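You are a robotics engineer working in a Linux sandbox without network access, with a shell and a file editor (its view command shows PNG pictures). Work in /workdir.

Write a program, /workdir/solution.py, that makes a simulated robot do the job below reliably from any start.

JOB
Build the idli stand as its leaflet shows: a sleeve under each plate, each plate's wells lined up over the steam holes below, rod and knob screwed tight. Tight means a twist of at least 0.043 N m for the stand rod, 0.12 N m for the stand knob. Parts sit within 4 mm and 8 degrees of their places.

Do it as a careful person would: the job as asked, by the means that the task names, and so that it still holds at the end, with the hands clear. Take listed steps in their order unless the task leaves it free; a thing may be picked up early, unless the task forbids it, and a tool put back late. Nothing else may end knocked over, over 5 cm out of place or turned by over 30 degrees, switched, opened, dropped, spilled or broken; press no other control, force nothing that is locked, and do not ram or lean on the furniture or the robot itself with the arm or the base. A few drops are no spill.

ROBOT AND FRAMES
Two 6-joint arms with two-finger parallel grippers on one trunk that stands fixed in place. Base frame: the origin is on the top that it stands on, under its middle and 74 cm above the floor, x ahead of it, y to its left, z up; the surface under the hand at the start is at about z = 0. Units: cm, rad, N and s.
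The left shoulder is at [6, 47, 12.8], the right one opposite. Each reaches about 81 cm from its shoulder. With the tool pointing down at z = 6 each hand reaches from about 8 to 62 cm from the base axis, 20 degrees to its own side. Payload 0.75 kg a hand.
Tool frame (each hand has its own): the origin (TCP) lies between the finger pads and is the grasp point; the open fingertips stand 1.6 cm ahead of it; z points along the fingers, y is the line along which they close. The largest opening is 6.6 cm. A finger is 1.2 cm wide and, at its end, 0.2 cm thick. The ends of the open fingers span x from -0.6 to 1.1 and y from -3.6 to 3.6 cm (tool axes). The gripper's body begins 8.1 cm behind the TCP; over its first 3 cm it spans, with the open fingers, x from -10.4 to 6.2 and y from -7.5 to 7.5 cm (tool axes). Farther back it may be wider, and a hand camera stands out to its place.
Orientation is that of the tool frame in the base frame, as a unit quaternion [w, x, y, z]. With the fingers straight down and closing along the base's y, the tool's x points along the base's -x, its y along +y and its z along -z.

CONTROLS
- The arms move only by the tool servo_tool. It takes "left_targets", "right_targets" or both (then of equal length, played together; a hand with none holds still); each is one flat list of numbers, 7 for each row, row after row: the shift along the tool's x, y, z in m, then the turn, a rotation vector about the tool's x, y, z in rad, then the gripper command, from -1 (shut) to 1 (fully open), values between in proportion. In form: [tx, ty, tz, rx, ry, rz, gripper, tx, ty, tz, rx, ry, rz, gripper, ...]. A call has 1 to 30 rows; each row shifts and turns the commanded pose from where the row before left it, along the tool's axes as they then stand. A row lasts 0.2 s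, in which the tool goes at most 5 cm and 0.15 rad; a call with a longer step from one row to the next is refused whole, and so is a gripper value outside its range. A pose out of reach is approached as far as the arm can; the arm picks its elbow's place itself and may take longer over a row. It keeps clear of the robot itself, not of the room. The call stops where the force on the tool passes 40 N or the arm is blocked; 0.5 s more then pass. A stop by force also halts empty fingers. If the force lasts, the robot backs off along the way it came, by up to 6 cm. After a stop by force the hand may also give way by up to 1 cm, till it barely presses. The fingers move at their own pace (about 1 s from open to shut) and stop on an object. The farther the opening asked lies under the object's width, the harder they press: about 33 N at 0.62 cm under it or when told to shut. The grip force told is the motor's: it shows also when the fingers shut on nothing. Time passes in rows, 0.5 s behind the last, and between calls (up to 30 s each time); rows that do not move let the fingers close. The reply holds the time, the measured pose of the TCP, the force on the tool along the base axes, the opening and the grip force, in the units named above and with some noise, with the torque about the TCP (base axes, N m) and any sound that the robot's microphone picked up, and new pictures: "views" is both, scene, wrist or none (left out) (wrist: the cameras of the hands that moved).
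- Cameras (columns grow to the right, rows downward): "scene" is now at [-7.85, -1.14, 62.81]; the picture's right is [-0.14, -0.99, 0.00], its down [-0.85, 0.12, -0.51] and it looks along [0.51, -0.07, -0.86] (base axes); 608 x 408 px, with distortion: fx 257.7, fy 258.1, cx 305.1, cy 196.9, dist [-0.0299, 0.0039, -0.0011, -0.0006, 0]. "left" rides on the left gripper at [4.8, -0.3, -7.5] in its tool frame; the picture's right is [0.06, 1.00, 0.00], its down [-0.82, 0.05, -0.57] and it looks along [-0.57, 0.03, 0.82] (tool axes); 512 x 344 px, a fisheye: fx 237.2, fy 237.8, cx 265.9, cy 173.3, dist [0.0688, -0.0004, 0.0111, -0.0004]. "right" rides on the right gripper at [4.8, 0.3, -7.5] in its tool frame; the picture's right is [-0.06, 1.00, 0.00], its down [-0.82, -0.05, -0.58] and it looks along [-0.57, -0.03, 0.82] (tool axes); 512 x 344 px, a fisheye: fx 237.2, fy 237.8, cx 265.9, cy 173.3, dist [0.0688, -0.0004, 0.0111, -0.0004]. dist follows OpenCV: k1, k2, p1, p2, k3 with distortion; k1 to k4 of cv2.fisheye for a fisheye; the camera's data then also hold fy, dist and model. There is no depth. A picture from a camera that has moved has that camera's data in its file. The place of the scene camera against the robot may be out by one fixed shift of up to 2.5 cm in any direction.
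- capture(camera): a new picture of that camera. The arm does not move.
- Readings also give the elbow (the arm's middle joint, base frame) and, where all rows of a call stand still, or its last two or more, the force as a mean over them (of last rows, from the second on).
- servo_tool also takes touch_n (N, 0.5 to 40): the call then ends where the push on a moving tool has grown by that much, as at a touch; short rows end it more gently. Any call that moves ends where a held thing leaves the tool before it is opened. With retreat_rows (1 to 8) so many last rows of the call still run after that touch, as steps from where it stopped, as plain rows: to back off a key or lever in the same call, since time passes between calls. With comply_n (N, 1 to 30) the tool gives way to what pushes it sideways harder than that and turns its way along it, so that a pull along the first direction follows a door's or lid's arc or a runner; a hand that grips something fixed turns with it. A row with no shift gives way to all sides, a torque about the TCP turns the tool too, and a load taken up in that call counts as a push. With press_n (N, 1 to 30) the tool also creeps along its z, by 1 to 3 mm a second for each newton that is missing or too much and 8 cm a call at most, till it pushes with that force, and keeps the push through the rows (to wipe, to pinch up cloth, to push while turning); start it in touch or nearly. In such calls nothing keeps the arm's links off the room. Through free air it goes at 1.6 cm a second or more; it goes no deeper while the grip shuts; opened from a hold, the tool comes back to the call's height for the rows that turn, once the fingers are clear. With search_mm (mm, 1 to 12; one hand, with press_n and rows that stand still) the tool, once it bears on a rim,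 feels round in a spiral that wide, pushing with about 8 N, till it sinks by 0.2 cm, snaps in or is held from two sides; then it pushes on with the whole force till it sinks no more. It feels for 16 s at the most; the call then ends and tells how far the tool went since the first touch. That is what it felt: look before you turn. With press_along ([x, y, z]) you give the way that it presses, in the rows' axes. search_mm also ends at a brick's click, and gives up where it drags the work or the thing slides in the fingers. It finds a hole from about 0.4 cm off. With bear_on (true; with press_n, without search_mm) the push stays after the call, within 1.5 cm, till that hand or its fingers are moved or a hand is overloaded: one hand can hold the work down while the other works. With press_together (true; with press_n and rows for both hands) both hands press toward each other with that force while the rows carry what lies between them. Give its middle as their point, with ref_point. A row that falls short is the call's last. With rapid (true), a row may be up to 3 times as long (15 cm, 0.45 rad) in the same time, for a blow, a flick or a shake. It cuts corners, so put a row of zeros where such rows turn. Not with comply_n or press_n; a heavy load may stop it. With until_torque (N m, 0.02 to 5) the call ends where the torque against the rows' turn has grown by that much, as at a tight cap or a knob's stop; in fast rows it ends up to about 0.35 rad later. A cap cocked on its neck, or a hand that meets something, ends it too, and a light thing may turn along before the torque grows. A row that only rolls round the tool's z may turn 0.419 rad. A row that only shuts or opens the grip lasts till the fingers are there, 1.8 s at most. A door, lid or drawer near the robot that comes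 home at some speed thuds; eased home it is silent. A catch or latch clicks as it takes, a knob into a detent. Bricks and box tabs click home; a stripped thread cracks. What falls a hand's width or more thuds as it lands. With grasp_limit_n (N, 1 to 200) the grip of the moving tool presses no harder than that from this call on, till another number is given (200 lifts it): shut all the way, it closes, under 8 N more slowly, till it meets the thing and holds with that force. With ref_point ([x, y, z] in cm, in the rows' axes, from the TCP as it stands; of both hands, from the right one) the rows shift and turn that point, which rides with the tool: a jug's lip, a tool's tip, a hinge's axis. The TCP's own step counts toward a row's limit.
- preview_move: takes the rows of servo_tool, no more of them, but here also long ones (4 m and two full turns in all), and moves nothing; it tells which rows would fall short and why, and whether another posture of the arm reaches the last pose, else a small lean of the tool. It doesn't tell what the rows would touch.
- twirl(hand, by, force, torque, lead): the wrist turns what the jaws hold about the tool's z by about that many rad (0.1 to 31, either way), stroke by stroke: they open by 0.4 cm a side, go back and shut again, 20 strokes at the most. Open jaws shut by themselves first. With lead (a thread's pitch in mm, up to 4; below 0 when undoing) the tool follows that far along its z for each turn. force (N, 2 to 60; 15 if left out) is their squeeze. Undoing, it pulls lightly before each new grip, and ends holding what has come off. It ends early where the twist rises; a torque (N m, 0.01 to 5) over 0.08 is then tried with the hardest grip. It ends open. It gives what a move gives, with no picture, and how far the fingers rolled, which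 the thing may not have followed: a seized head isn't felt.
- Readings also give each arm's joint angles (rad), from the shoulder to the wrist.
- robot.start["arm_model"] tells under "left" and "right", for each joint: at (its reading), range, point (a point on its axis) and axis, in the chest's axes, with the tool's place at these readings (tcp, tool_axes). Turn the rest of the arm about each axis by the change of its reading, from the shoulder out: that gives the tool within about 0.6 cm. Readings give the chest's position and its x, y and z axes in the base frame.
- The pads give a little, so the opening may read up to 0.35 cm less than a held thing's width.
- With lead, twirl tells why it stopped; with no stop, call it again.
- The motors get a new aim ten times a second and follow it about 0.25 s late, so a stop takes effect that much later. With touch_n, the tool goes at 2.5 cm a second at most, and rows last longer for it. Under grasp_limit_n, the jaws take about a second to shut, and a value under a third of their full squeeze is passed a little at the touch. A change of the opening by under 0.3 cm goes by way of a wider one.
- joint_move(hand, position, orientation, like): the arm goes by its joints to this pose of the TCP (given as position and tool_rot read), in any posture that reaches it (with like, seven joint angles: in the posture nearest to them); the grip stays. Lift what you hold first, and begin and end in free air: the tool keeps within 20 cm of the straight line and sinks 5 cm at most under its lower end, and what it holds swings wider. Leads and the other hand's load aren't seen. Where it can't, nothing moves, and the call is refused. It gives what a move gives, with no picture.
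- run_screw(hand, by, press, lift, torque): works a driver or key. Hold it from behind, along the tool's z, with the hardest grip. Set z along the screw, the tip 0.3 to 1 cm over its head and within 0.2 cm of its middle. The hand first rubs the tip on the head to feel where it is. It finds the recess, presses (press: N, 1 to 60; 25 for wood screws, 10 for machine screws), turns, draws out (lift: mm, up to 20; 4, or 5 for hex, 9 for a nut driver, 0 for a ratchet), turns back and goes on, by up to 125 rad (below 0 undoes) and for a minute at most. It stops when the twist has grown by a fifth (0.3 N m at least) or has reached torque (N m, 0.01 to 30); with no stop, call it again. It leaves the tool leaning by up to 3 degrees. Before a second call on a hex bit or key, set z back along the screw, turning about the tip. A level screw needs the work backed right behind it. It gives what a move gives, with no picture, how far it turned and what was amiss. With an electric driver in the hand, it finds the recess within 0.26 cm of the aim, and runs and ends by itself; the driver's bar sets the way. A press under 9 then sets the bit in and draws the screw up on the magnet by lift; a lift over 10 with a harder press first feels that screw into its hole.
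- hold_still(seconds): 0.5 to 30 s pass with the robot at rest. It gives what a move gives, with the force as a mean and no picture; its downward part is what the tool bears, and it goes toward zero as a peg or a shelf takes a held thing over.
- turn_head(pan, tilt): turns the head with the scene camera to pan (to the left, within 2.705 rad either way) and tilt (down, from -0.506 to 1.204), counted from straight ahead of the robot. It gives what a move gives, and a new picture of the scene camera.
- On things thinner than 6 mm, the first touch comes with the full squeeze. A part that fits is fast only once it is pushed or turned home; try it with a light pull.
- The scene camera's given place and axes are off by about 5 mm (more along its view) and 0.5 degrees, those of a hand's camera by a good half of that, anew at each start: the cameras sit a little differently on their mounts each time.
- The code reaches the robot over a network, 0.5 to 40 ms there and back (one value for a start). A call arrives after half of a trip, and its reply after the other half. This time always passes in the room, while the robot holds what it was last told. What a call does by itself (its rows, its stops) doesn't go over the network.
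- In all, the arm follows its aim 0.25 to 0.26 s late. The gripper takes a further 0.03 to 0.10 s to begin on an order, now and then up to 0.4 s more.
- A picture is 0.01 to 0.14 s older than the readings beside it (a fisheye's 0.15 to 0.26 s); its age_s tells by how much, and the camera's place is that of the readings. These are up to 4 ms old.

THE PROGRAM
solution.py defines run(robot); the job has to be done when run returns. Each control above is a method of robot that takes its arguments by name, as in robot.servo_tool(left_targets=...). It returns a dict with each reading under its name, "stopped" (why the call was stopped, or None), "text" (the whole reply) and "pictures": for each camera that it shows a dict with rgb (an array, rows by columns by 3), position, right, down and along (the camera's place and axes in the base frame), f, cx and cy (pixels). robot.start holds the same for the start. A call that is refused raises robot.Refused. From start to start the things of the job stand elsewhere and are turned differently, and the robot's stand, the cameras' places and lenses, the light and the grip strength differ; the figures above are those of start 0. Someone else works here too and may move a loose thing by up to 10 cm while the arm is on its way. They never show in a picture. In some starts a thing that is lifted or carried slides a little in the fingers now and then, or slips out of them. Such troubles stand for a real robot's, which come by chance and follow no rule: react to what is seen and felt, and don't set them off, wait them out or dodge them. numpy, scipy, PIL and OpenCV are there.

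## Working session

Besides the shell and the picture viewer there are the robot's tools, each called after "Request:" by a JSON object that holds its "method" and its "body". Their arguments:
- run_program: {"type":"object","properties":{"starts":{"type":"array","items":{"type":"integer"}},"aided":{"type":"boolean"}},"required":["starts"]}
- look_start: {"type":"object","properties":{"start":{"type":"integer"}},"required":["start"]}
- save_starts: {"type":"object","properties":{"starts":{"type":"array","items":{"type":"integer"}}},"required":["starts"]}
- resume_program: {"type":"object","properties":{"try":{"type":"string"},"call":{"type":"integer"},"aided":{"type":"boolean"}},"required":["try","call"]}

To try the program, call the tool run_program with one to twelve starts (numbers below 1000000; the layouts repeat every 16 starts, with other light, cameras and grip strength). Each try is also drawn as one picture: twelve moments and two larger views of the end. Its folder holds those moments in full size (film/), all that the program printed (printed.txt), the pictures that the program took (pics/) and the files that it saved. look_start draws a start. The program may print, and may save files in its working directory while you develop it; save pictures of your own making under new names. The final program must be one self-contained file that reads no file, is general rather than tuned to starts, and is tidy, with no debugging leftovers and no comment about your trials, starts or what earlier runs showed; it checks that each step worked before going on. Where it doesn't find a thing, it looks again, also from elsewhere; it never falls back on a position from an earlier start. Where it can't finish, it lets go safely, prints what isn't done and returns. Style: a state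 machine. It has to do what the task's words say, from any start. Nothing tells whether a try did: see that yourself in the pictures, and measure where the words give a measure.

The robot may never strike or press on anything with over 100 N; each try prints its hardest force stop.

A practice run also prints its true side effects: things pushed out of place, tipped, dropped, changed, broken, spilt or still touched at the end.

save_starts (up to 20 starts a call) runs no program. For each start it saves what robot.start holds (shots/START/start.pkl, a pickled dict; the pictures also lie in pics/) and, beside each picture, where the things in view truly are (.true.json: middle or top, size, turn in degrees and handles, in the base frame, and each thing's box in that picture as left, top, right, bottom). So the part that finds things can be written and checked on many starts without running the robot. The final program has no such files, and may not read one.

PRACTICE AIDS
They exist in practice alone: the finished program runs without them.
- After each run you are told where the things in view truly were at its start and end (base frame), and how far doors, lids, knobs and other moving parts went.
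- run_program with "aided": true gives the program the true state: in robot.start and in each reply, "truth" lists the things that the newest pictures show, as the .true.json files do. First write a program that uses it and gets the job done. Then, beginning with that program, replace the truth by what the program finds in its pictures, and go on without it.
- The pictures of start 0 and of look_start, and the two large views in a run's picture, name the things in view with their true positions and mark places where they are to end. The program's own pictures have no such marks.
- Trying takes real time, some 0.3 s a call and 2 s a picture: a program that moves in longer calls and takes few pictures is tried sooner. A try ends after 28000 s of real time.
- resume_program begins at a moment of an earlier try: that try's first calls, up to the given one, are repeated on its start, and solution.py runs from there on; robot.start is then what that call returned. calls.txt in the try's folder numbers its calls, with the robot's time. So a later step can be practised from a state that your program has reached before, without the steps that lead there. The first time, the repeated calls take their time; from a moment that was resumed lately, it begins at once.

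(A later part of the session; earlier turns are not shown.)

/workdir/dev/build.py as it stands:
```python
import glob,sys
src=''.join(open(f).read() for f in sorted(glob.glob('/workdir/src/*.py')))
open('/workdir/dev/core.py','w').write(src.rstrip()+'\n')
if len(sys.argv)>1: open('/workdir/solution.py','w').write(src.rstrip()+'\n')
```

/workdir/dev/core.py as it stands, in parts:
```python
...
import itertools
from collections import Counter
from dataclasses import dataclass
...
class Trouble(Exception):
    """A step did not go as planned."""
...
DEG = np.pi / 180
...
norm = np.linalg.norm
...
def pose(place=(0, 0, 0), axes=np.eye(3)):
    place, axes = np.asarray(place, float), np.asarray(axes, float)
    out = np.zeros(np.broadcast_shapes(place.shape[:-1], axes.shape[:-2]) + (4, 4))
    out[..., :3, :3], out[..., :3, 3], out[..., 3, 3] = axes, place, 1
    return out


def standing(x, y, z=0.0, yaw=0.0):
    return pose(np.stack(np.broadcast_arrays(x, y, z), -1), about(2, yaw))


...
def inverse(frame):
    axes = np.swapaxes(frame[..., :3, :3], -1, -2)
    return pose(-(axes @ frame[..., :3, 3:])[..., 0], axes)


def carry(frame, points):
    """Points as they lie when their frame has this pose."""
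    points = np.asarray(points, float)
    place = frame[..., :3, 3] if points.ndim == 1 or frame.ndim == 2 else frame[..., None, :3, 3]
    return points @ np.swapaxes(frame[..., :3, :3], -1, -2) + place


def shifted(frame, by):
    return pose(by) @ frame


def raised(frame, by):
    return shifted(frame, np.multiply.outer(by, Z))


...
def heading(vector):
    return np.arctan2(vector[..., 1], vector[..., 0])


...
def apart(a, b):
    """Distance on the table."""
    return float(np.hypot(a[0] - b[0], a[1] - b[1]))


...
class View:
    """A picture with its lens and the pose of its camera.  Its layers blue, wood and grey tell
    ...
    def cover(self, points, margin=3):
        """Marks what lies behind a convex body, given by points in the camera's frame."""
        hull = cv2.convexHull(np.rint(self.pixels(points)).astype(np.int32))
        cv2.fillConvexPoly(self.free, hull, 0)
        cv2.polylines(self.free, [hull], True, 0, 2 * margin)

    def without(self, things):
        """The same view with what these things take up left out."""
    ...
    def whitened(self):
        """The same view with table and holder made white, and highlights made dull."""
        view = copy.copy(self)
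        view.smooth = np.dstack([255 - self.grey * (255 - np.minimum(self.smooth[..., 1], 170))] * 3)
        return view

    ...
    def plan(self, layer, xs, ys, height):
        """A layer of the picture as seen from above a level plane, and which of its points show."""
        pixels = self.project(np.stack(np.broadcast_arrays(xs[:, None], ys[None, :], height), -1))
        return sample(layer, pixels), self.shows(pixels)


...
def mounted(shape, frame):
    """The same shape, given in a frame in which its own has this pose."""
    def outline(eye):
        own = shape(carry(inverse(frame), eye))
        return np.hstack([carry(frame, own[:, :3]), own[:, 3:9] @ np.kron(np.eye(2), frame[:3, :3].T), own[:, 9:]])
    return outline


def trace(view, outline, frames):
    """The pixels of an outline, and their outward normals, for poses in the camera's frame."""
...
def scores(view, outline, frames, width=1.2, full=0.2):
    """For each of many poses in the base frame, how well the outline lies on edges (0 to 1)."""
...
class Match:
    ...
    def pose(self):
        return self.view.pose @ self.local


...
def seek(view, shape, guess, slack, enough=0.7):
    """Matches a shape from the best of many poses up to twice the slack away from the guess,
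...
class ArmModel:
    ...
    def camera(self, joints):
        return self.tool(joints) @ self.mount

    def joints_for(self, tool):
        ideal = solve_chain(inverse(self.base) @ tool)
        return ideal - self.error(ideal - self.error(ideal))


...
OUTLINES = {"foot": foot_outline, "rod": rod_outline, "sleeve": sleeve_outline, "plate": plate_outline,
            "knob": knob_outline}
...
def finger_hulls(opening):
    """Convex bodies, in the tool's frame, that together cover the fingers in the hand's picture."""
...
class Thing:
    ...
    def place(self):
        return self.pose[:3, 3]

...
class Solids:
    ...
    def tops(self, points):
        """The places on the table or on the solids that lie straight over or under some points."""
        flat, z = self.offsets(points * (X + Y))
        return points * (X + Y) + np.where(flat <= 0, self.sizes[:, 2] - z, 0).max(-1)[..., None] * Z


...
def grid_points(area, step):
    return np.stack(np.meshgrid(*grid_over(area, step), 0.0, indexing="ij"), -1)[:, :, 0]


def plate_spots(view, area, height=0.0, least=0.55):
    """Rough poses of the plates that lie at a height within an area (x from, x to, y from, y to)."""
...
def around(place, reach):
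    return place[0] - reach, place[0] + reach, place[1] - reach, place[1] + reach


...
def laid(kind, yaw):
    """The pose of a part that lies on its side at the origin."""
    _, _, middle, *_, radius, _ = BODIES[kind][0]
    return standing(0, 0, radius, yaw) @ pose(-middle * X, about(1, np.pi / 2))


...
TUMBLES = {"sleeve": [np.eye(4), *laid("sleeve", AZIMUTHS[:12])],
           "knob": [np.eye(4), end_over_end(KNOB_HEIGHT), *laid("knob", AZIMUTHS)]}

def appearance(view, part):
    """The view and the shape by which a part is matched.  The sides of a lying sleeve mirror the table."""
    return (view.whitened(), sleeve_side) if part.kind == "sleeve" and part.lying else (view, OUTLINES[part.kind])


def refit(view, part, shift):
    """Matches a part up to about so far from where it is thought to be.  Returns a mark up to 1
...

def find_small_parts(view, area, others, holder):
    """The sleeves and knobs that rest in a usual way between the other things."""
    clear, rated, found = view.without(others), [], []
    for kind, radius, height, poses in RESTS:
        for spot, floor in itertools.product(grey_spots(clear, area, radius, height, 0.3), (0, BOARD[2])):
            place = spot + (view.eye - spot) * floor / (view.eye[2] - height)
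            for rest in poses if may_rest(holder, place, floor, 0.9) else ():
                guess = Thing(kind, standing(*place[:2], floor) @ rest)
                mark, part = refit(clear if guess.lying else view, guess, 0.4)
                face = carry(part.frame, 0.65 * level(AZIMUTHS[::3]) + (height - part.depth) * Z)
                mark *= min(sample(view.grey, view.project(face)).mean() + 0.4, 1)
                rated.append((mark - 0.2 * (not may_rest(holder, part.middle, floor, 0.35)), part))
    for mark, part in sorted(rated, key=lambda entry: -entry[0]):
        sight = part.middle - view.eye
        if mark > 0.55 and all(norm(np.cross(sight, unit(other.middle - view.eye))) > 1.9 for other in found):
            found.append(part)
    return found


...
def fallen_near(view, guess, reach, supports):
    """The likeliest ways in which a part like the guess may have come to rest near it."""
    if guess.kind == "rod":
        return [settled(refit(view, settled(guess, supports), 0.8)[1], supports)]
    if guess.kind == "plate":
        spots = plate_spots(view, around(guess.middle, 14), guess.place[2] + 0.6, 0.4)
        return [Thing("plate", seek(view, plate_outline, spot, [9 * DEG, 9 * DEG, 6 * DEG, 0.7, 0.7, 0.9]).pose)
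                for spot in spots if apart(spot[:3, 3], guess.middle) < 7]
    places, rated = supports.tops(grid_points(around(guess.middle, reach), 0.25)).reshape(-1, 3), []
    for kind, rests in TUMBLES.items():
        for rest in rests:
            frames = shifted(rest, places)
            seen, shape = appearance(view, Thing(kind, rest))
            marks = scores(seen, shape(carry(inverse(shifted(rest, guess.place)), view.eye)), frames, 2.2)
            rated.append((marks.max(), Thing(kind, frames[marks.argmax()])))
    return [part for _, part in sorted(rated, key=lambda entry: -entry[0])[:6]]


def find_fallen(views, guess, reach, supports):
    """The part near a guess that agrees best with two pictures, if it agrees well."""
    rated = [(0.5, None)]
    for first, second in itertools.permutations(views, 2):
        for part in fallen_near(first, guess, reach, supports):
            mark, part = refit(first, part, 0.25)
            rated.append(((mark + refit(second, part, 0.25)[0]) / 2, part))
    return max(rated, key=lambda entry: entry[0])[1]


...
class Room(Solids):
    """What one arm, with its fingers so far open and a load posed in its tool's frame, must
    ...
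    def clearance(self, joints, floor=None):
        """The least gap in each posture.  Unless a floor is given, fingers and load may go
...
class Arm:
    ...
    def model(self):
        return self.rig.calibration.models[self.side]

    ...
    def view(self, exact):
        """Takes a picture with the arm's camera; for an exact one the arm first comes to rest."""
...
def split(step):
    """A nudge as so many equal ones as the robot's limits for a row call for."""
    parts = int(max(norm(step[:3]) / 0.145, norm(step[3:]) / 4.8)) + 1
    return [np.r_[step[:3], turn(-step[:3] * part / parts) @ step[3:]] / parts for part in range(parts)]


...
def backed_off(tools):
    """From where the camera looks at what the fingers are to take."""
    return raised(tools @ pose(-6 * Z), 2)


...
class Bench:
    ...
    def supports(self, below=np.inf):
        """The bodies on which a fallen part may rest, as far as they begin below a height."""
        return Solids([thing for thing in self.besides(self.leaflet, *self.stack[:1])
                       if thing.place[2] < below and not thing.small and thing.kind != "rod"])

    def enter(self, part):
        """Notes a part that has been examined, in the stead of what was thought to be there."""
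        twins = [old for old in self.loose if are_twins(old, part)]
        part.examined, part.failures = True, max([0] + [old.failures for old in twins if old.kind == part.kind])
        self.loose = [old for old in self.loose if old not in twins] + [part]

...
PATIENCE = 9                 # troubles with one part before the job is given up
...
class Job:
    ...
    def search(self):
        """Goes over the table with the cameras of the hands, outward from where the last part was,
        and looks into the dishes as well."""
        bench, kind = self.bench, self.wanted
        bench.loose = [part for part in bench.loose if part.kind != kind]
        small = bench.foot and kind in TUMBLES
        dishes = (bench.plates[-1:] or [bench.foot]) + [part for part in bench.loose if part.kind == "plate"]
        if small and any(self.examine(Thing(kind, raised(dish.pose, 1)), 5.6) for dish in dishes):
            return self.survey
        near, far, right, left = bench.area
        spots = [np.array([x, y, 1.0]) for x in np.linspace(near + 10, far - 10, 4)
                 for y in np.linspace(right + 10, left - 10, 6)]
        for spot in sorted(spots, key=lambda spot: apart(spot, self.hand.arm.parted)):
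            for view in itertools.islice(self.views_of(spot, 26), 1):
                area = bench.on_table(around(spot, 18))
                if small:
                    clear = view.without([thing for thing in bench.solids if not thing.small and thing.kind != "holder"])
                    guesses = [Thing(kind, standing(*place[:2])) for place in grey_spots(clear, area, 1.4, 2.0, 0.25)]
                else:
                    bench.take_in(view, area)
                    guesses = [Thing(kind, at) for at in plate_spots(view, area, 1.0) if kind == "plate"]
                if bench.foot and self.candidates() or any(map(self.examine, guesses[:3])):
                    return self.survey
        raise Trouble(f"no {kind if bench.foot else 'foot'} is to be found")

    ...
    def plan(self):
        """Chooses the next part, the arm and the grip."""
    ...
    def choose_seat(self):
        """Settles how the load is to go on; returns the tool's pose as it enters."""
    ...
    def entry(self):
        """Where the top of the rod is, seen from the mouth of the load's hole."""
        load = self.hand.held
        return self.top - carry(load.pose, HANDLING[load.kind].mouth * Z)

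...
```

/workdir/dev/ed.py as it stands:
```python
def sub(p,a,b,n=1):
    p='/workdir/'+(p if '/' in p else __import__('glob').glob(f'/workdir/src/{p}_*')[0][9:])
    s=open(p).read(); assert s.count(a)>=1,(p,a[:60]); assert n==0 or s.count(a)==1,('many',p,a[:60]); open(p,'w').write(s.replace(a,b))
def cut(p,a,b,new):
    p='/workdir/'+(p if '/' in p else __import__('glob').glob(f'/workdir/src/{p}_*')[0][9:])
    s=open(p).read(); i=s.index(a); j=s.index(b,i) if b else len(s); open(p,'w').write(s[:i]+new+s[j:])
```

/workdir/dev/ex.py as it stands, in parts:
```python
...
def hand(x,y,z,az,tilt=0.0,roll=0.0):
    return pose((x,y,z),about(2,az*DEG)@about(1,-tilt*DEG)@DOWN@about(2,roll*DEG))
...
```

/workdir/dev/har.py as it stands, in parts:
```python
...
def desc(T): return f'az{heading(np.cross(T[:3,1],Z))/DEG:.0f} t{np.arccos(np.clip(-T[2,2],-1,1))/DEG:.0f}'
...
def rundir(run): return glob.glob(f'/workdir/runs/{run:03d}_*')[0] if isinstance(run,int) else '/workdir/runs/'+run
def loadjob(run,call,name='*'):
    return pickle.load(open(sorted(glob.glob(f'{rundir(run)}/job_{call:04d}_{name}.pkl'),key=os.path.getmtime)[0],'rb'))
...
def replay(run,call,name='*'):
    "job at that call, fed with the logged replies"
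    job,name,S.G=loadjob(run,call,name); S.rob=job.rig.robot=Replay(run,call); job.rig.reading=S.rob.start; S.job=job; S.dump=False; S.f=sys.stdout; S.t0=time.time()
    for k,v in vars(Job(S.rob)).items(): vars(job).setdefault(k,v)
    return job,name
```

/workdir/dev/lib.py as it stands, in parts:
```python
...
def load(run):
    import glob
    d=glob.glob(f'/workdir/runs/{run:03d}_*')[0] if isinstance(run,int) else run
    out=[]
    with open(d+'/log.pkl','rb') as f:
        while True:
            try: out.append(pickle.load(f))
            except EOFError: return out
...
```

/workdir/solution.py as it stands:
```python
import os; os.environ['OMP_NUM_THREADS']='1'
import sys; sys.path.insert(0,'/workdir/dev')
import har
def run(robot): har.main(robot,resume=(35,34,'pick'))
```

View /workdir/pics/m.png

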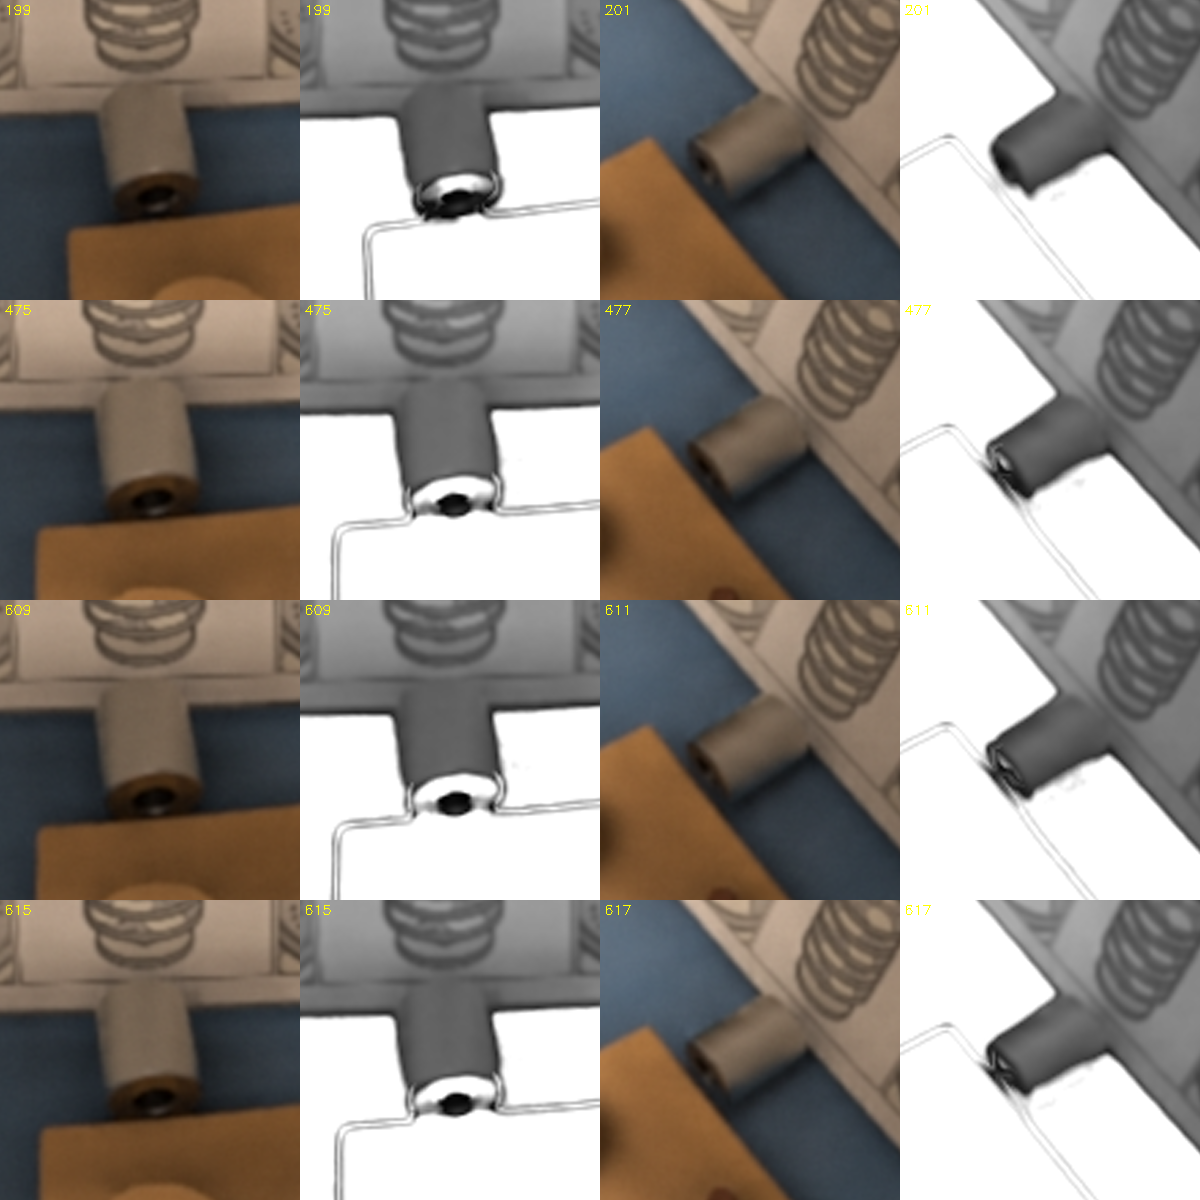

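```bash
cd /workdir && cat > /tmp/n6.py <<'F'
import sys; sys.path.insert(0,'/workdir/dev')
from har import *
D,P,b,part=pickle.load(open('/tmp/wedge.pkl','rb'))
print(b.leaflet.place,heading(b.leaflet.pose[:,0])/DEG,b.holder.place)
for n,v in D[:4]:
    true=Thing('sleeve',pose(P*(1,1,0))@laid('sleeve',4*DEG))
    m,f=refit(v,true,.25); m2,f2=refit(v.without([b.leaflet]),true,.25)
    own=inverse(true.frame)@true.pose
    fit=seek(v,mounted(sleeve_outline,own),true.frame,[.1*DEG,.3*DEG,10*DEG,.25,.25,.15],.6)
    print(n,'white %.2f'%m,f.middle-P,'%.0f'%(heading(f.pose[:,2])/DEG),'| masked %.2f'%m2,f2.middle-P,'| raw q%.2f'%fit.quality,fit.pose[:3,3]-P,'%.0f'%(heading(fit.pose[:,0])/DEG))
    for p in fallen_near(v,part,2.5,b.supports(below=1.1)):
        m,f=refit(v,p,.25); print('      ',p.kind,p.lying,f.middle-P,'%.0f'%(heading(f.pose[:,2])/DEG),'%.2f'%m,end='')
    print()
F
OMP_NUM_THREADS=1 python3 /tmp/n6.py
```

```text
[ 46.33 -12.64   0.02] -1.1356086086762234 [38.77 -9.88 -0.02]
199 white 0.42 [-0.11  0.17  0.05] 6 | masked 0.52 [-0.11  0.18  0.06] | raw q0.58 [-0.01  0.06  0.07] 3
       sleeve False [0.44 0.12 0.37] 112 0.23       knob True [-0.99 -1.65  0.46] -58 0.16       knob True [-0.95 -1.82  0.45] -48 0.24       sleeve True [-0.91  0.48  0.07] 103 0.34       sleeve True [-0.12  0.17  0.06] 7 0.42       sleeve True [-1.21 -0.1   0.11] -0 0.42
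201 white 0.37 [-0.1   0.18  0.11] 3 | masked 0.47 [-0.15  0.16  0.12] | raw q0.53 [-0.12  0.13  0.08] 5
       sleeve True [-0.35  0.2   0.08] 2 0.50       sleeve True [-0.55  0.1   0.14] 9 0.45       sleeve True [-0.31  0.21  0.1 ] 171 0.47       sleeve True [ 0.52 -0.44  0.07] 86 0.30       knob True [-0.53 -2.39  0.42] -18 0.17       knob True [-0.68 -2.16  0.39] -177 0.24
475 white 0.29 [-0.1   0.22  0.08] 7 | masked 0.40 [-0.11  0.22  0.08] | raw q0.55 [-0.04  0.1   0.11] 4
       sleeve False [0.23 0.14 0.41] 70 0.27       knob True [-0.97 -1.78  0.47] -48 0.23       sleeve True [-0.69 -0.26  0.12] 91 0.30       knob False [-0.03 -2.39  0.6 ] -35 0.18       knob True [-0.46 -2.56  0.44] -121 0.13       knob True [-1.01 -1.55  0.46] -60 0.20
477 white 0.39 [-0.2   0.16  0.11] 4 | masked 0.44 [-0.22  0.13  0.09] | raw q0.54 [-0.19  0.08  0.1 ] 6
       sleeve True [-0.87  0.02  0.09] 12 0.46       sleeve True [-0.58  0.17  0.07] 3 0.48       sleeve False [-0.74  0.01  0.42] 118 0.17       knob True [-0.47  2.09  0.47] 34 0.20       knob True [-0.3  -0.74  0.44] 164 0.16       sleeve True [-0.38  0.13  0.11] 170 0.47
```

```bash
cd /workdir && head -c 900 runs/035_start49/calls.txt; echo; ls runs/035_start49/pics | head -6; cat runs/035_start49/pics/$(ls runs/035_start49/pics | grep json | sed -n 12p) | head -c 900; echo; du -sh runs/036_start49 runs; df -h /workdir | tail -1; cat dev/lib.py | head -40
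```

```text
1 3.7 s servo_tool
2 5.3 s servo_tool
3 6.5 s turn_head
4 6.5 s capture
5 16.6 s servo_tool
6 17.3 s servo_tool
7 21.8 s servo_tool
8 24.7 s servo_tool
9 25.4 s servo_tool
10 29.0 s servo_tool
11 29.7 s servo_tool
12 33.7 s servo_tool
13 34.4 s servo_tool
14 37.1 s servo_tool
15 37.8 s servo_tool
16 41.8 s servo_tool
17 42.5 s servo_tool
18 45.9 s servo_tool
19 49.2 s servo_tool
20 49.9 s servo_tool
21 52.3 s servo_tool
22 53.4 s servo_tool
23 54.1 s servo_tool
24 60.2 s servo_tool
25 60.9 s servo_tool
26 65.5 s servo_tool
27 66.2 s servo_tool
28 69.1 s servo_tool
29 69.8 s servo_tool
30 73.8 s servo_tool
31 74.5 s servo_tool
32 77.6 s servo_tool
33 78.6 s servo_tool
34 78.6 s capture
35 85.3 s servo_tool
36 86.0 s servo_tool
37 87.9 s servo_tool
38 89.2 s servo_tool
39 90.0 s servo_tool
40 91.5 s servo_tool
41 92.8 s servo_tool
42 94.1 s servo_tool
43 95.2 s servo_tool
44 96.1 s servo_t
000_left.json
000_left.png
000_right.json
000_right.png
000_scene.json
000_scene.png
{"position": [24.01, -49.03, 18.46], "right": [0.9988, -0.0494, 0.0055], "down": [-0.0388, -0.7072, 0.7059], "along": [-0.031, -0.7053, -0.7082], "f": 237.2, "cx": 265.9, "cy": 173.3, "fy": 237.8, "dist": [0.0688, -0.0004, 0.0111, -0.0004], "model": "fisheye", "age_s": 0.214}
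611M	runs/036_start49
1.2G	runs
/dev/vda        252G  3.4G   78G   5% /
import numpy as np, pickle, cv2
from scipy.spatial.transform import Rotation as Rot
np.set_printoptions(precision=3,suppress=True,linewidth=170)
def qR(q): return Rot.from_quat([q[1],q[2],q[3],q[0]]).as_matrix()
def Rq(R):
    q=Rot.from_matrix(R).as_quat(); return [float(v) for v in (q[3],q[0],q[1],q[2])]
DOWN=np.diag([-1.,1,-1])
def Rv(v): return Rot.from_rotvec(np.asarray(v,float)).as_matrix()
def Lg(R): return Rot.from_matrix(R).as_rotvec()
def Rz(a): return Rv([0,0,a])
def Ry(a): return Rv([0,a,0])
def Rx(a): return Rv([a,0,0])
def rows(p0,R0,p1,R1,g,v=4.,w=0.14):
    rv=Lg(R0.T@R1)
    n=int(max(1,np.ceil(np.linalg.norm(p1-p0)/v),np.ceil(np.linalg.norm(rv)/w)))
    out=[];R=R0
    for i in range(n):
        out.append([float(x) for x in list(R.T@(p1-p0)/n/100)+list(rv/n)+[g]])
        R=R@Rv(rv/n)
    return out
class Rec:
    def __init__(s,robot):
        s.robot=robot; s.start=robot.start; s.Refused=robot.Refused; s.f=open('log.pkl','wb'); s.n=0
        pickle.dump(('start',{},robot.start,None),s.f); s.note=None; s.last=robot.start
    def __getattr__(s,name):
        fn=getattr(s.robot,name)
        def call(**kw):
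            r=fn(**kw); s.n+=1
            pickle.dump((name,kw,r,s.note),s.f); s.f.flush()
            if 'left_position' in r: s.last=r
            if 'heard' in r: print('SOUND',s.n,r['heard'])
            if r.get('truth'): s.lastt=r['truth']
            return r
        return call
def load(run):
    import glob
    d=glob.glob(f'/workdir/runs/{run:03d}_*')[0] if isinstance(run,int) else run
    out=[]
    with open(d+'/log.pkl','rb') as f:
        while True:
```

```bash
cd /workdir && python3 - <<'F'
import sys; sys.path.insert(0,'/workdir/dev')
from ed import *
cut('45','def appearance(view, part):','def find_small_parts','''def appearances(view, part):
    """The views and shapes by which a part is matched.  The sides of a lying sleeve mirror the
    table, and its plain outline shows only from near by."""
    plain = [(view, OUTLINES[part.kind])]
    return [(view.whitened(), sleeve_side)] + plain * view.fisheye if part.kind == "sleeve" and part.lying else plain


def refit(view, part, shift):
    """Matches a part up to about so far from where it is thought to be.  Returns a mark up to 1
    and the part as it is found."""
    own, rated = inverse(part.frame) @ part.pose, []
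    yaw = {"plate": 3, "rod": 2.5 * shift}.get(part.kind, 10 if part.lying else 0.3) * DEG
    tilt = (3 if part.askew else 0.3) * DEG
    slack = [0.1 * DEG if part.lying else tilt, tilt, yaw, shift, shift, 0.5 if part.askew else 0.15]
    for seen, shape in appearances(view, part):
        fit = seek(seen, mounted(shape, own), part.frame, slack, 0.6)
        found, mark = Thing(part.kind, fit.pose @ own), fit.quality * min(fit.shown + (0.2 if part.small else 0.6), 1)
        if shape is sleeve_side:
            eye = carry(inverse(found.pose), view.eye)
            mark = 0.72 * scores(seen, shape(eye), found.pose, max(1.5, 60 / norm(eye)))
        rated.append((mark, found))
    return max(rated, key=lambda entry: entry[0])


''')
cut('45','''    if guess.kind == "plate":
        spots''','def find_fallen','''    if guess.kind == "plate":
        spots = [spot for height in (0, guess.place[2] + 0.6) for spot in plate_spots(view, around(guess.middle, 14), height, 0.4)]
        return [Thing("plate", seek(view, plate_outline, spot, [tilt, tilt, 6 * DEG, 0.7, 0.7, 6 * tilt]).pose)
                for spot in spots if apart(spot[:3, 3], guess.middle) < 7 for tilt in (DEG, 9 * DEG)]
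    places, rated = supports.tops(grid_points(around(guess.middle, reach), 0.25)).reshape(-1, 3), defaultdict(list)
    for kind, rests in TUMBLES.items():
        for rest in rests:
            frames, eye = shifted(rest, places), carry(inverse(shifted(rest, guess.place)), view.eye)
            for seen, shape in appearances(view, Thing(kind, rest)):
                marks = scores(seen, shape(eye), frames, 2.2)
                rated[shape].append((marks.max(), Thing(kind, frames[marks.argmax()])))
    return [part for entries in rated.values() for _, part in sorted(entries, key=lambda entry: -entry[0])[:4]]


''')
sub('45','rated = [(0.5, None)]','rated = [(0.45, None)]')
sub('10','from collections import Counter','from collections import Counter, defaultdict')
sub('80','''        raise Trouble(f"no {kind if bench.foot else 'foot'} is to be found")''','''        self.troubles[len(bench.stack)] += PATIENCE // 2
        raise Trouble(f"no {kind if bench.foot else 'foot'} is to be found")''')
F
python3 dev/build.py; cat > /tmp/n7.py <<'F'
import sys; sys.path.insert(0,'/workdir/dev')
from har import *
job,_,G=loadjob(36,473,'look_closer'); L=load(rundir(36)); off=34; V=[]; b=job.bench
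for n in range(190,620):
    r=L[n-off][2]
    if 'left_position' in r: job.rig.reading=r
    for a in job.rig.arms:
        if a.side in (r.get('pictures') or {}):
            v=View(r['pictures'][a.side]); v.pose=a.model.camera(a.joints)
            for hull in finger_hulls(a.opening): v.cover(carry(inverse(a.model.mount),hull))
            V.append((n,v))
E=[(int(l[:4]),np.array(l.split('[')[1].split(']')[0].split(),float)) for l in open(rundir(36)+'/trace.txt') if 'examine' in l and int(l[:4])<615]
for n,mid in E[int(sys.argv[1])::2]:
    kind='plate' if n in(437,441) else 'sleeve'; g=Thing(kind,pose(mid-(1.2 if kind=='plate' else 1.4)*Z)); vs_=[v for m,v in V if m<=n][-2:]; t=time.time()
    rated=[]
    for f,s in itertools.permutations(vs_,2):
        for p in fallen_near(f,g,5.6 if n in(483,488) else 2.5,b.supports(below=mid[2])):
            m,p=refit(f,p,.25); rated.append(((m+refit(s,p,.25)[0])/2,p))
    print(n,mid,'%.0fs'%(time.time()-t),*['| %.2f %s %s %s'%(m,p.kind,p.middle,p.pose[:3,2]) for m,p in sorted(rated,key=lambda e:-e[0])[:2]],flush=True)
F
(OMP_NUM_THREADS=1 python3 /tmp/n7.py 0 > /tmp/a.txt 2>&1 & OMP_NUM_THREADS=1 python3 /tmp/n7.py 1 > /tmp/b.txt 2>&1; wait); sort /tmp/a.txt /tmp/b.txt
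```

```text
201 [44.66 -2.46  1.11] 4s | 0.55 sleeve [44.37 -2.3   1.08] [0.99 0.13 0.  ] | 0.54 sleeve [44.63 -2.44  1.05] [ 1.    0.03 -0.  ]
437 [ 35.2  -25.8    2.78] 2s | 0.87 plate [ 34.26 -24.92   1.19] [ 0. -0.  1.] | 0.87 plate [ 34.26 -24.92   1.19] [ 0. -0.  1.]
441 [ 32.   -22.2    2.78] 2s | 0.83 plate [ 34.28 -24.9    1.19] [-0. -0.  1.] | 0.83 plate [ 34.28 -24.9    1.19] [-0. -0.  1.]
477 [44.63 -2.53  1.1 ] 3s | 0.54 sleeve [44.62 -2.4   1.11] [1.   0.06 0.  ] | 0.53 sleeve [44.61 -2.38  1.11] [1.   0.08 0.  ]
483 [20.34 -9.5  18.2 ] 8s | 0.42 sleeve [25.1  -6.61 18.42] [-0.97  0.24  0.  ] | 0.42 sleeve [24.72 -6.54 18.43] [-0.96  0.27 -0.  ]
488 [ 23.77 -59.3    2.45] 8s | 0.44 sleeve [ 21.17 -63.68   2.65] [0.98 0.21 0.  ] | 0.43 sleeve [ 19.48 -64.96   1.09] [ 1.   -0.02  0.  ]
503 [  5.52 -20.2    1.4 ] 3s | 0.91 knob [  5.29 -20.36   1.59] [0. 0. 1.] | 0.91 knob [  5.28 -20.37   1.6 ] [-0. -0.  1.]
510 [44.17 -2.8   1.4 ] 3s | 0.57 sleeve [44.5  -2.32  0.99] [ 0.99  0.11 -0.  ] | 0.57 sleeve [44.6  -2.36  1.12] [1.   0.08 0.  ]
515 [26.25 -6.16  1.4 ] 3s | 0.37 sleeve [25.49 -7.47  1.48] [-0.27  0.96 -0.  ] | 0.33 sleeve [24.62 -6.    1.42] [-0.01  1.    0.  ]
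533 [53.69 10.12  1.4 ] 3s | 0.20 sleeve [51.47  7.62  1.1 ] [ 1.   -0.01 -0.  ] | 0.19 sleeve [54.14  8.15  1.08] [ 0.28  0.96 -0.  ]
542 [45.38 -0.28  1.4 ] 3s | 0.63 sleeve [44.2  -2.42  1.04] [ 1.    0.07 -0.  ] | 0.62 sleeve [44.62 -2.42  1.05] [1.   0.05 0.  ]
548 [54.9   9.52  1.4 ] 3s | 0.23 sleeve [54.42  7.49  1.11] [-0.97  0.24  0.  ] | 0.23 sleeve [53.71  7.49  1.11] [ 1.   -0.03 -0.  ]
549 [63.58 -9.52  1.4 ] 3s | 0.18 sleeve [65.77 -7.37  1.11] [0.7  0.71 0.  ] | 0.18 knob [65.45 -7.29  1.39] [ 0.07 -1.    0.  ]
557 [ 62.74 -34.48   1.4 ] 3s | 0.22 sleeve [ 63.36 -33.46   1.15] [-0.99  0.11 -0.  ] | 0.22 sleeve [ 63.38 -33.43   1.14] [ 1.   -0.01 -0.  ]
558 [ 63.86 -12.64   1.4 ] 3s | 0.11 sleeve [ 66.24 -15.17   1.13] [0.3  0.95 0.  ] | 0.11 sleeve [ 65.63 -14.91   1.08] [0.29 0.96 0.  ]
563 [ 54.06 -34.48   1.4 ] 3s | 0.24 sleeve [ 52.82 -33.1    1.24] [ 1.   -0.01 -0.  ] | 0.23 sleeve [ 52.57 -33.17   1.11] [ 0.98  0.21 -0.  ]
573 [58.82  8.72  1.4 ] 3s | 0.19 sleeve [60.83  7.69  1.11] [0.99 0.11 0.  ] | 0.18 sleeve [58.79  7.63  1.11] [ 1.   -0.01  0.  ]
577 [63.86  8.16  1.4 ] 3s | 0.27 sleeve [63.    7.84  1.15] [-0.16  0.99 -0.  ] | 0.26 sleeve [63.14  7.93  1.11] [-0.22  0.98  0.  ]
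583 [ 55.46 -34.52   1.4 ] 3s | 0.22 sleeve [ 55.2  -33.18   1.06] [ 1.   -0.01  0.  ] | 0.21 sleeve [ 54.7  -33.27   1.1 ] [-0.99  0.15 -0.  ]
611 [44.6  -2.53  1.1 ] 3s | 0.54 sleeve [44.63 -2.41  1.12] [1.   0.08 0.  ] | 0.52 sleeve [44.5  -2.4   1.09] [-1.   -0.09  0.  ]
```

```bash
cd /workdir && python3 - <<'F'
import sys; sys.path.insert(0,'/workdir/dev')
from ed import *
sub('45','rated = [(0.45, None)]','rated = [(0.49, None)]')
sub('45','''        rated.append((mark, found))
    return max(rated, key=lambda entry: entry[0])
''','''        rated.append((mark, found, 0.12 * (shape is not sleeve_side)))
    return max(rated, key=lambda entry: entry[0] + entry[2])[:2]
''')
F
python3 dev/build.py; cat > /tmp/n8.py <<'F'
import sys; sys.path.insert(0,'/workdir/dev')
from har import *
for c in (196,473):
    job,_=replay(36,c,'look_closer'); b=job.bench
    b.enter(Thing('sleeve',standing(44.62,-2.42)@laid('sleeve',.06))); t=time.time(); st=job.plan()
    print(c,st.__name__,job.hand.arm.side,job.part.middle,desc(job.grip),job.grip[:3,2],job.grip[:3,3],job.aside,time.time()-t)
    a=job.hand.arm; r=Room(a,[x for x in b.things if x is not job.part],4.2)
    print([round(float(r.clearance(a.model.joints_for(T))),2) for T in (job.grip,raised(job.grip,3),backed_off(job.grip))],a.model.joints_for(job.grip))
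    a.load=Thing('sleeve',inverse(job.grip)@job.part.pose); b.loose.remove(job.part); E=job.choose_seat(); print(desc(E),job.fall)
F
OMP_NUM_THREADS=1 python3 /tmp/n8.py; sed -n '/ 48 == bring_rod/,/ 74 == release/p' runs/036_start49/trace.txt | grep slide | cut -c1-120; grep -A12 "132 == pick" runs/036_start49/trace.txt | head -0; grep "plates" runs/036_start49/trace.txt | cut -c1-200 | head; cat runs/036_start49/printed.txt | grep SOUND
```

```text
196 pick right [44.62 -2.42  1.1 ] az-177 t25 [ 0.42  0.03 -0.91] [43.88 -2.46  1.99] None 0.13190364837646484
[1.04, 2.77, 4.98] [ 1.01  0.75  1.18 -0.49  0.95 -1.98]
az135 t65 0.8
473 pick right [44.62 -2.42  1.1 ] az-177 t15 [ 0.26  0.02 -0.97] [44.05 -2.45  2.07] None 0.05361342430114746
[1.21, 2.72, 1.66] [ 0.96  0.82  1.   -0.29  1.13 -2.15]
az135 t75 0.8
  51     slide r z 22.9 miss [-0.06 -0.17  0.04] [ 0.2 -0.4 -0.2] F [-2.1, -3.1, -2.6]
  52     slide r z 21.7 miss [-0.1  -0.05  0.07] [0.3 0.2 0.2] F [0.1, -0.4, 1.7]
  53     slide r z 20.7 miss [-0.01 -0.07  0.02] [-0.1 -0.   0.1] F [1.4, 1.0, 0.3]
  54     slide r z 23.0 miss [-0.07  0.01  0.04] [-0.2 -0.1 -0.1] F [0.2, 0.6, -3.5]
  55     slide r z 21.7 miss [-0.05  0.06 -0.02] [-0.2 -0.2  0.2] F [0.6, 0.9, 1.2]
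  56     slide r z 20.7 miss [-0.03  0.   -0.16] [0.1 0.  0. ] F [-0.3, 0.6, 1.5]
  57     slide r z 19.6 miss [0.21 0.17 0.57] [ 0.9 -0.3  0. ] F [0.2, 2.2, 11.4]
  58     slide r z 22.2 miss [-0.06 -0.07  0.18] [-0.1 -0.1  0.3] F [0.0, 0.5, -2.9]
  59     slide r z 24.7 miss [-0.01  0.06 -0.03] [-0.  -0.3  0. ] F [-0.7, 0.4, -2.2]
  61     slide r z 22.9 miss [-0.02 -0.04  0.05] [ 0.2  0.  -0.3] F [-0.2, 1.1, 1.9]
  62     slide r z 21.7 miss [-0.08 -0.06 -0.04] [ 0.2  0.2 -0.1] F [1.2, 0.5, 1.4]
  63     slide r z 20.7 miss [-0.04 -0.04 -0.03] [0.  0.2 0.2] F [0.3, 0.5, 1.2]
  64     slide r z 23.0 miss [ 0.04 -0.07  0.05] [ 0.1 -0.2 -0. ] F [0.2, 1.1, -2.9]
  65     slide r z 21.7 miss [-0.02  0.06 -0.02] [ 0.1  0.1 -0. ] F [0.5, 0.4, 1.3]
  66     slide r z 20.7 miss [-0.02  0.07  0.03] [0.2 0.  0.1] F [-0.2, 0.7, 1.1]
  67     slide r z 23.0 miss [-0.01  0.02  0.07] [-0.   0.1 -0.1] F [0.5, 0.4, -3.0]
  68     slide r z 21.7 miss [ 0.01 -0.   -0.05] [-0.1 -0.2 -0. ] F [0.5, 1.6, 1.0]
  69     slide r z 20.7 miss [ 0.03 -0.07 -0.02] [-0.2 -0.1 -0.2] F [0.4, 0.5, 0.8]
  70     slide r z 23.0 miss [0.03 0.03 0.06] [-0.   0.1 -0.1] F [-0.4, -0.4, -2.9]
  71     slide r z 21.7 miss [-0.04  0.    0.03] [0.2 0.  0.1] F [2.2, 3.8, 0.0]
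  72     slide r z 20.7 miss [-0.02 -0.02 -0.07] [ 0.2 -0.2  0.1] F [0.1, 0.2, 0.6]
  73     slide r z 19.3 miss [-0.01 -0.03  0.29] [ 0.1  0.1 -0. ] F [0.1, -1.0, 7.7]
  74     slide r z 19.7 miss [ 0.01  0.   -0.05] [-0.4  0.3 -0. ] F [-1.4, -1.5, -2.0]
 194     plates [([20.51, -9.47, 3.35], 'yaw 29.6 q0.95', '| true [20.8, -9.7, 4.6] err [ 0.08  0.04 -0.05] yaw -90.0 tilt 0')]
 261     plates [([20.29, -9.49, 6.63], 'yaw 89.6 q0.76', '| true [20.7, -9.6, 7.7] err [-0.05 -0.07  0.13] yaw -30.0 tilt 0')]
 323     plates [([20.35, -9.4, 9.53], 'yaw 29.6 q0.96', '| true [20.7, -9.6, 10.8] err [ 0.01  0.02 -0.07] yaw -90.0 tilt 0')]
 384     plates [([20.38, -9.35, 12.65], 'yaw 89.8 q0.89', '| true [20.7, -9.6, 13.9] err [ 0.05  0.06 -0.05] yaw -150.0 tilt 0')]
 471     plates [([20.34, -9.43, 15.87], 'yaw 29.8 q0.79', '| true [20.7, -9.5, 17.0] err [ 0.01 -0.11  0.07] yaw 150.0 tilt 0')]
```

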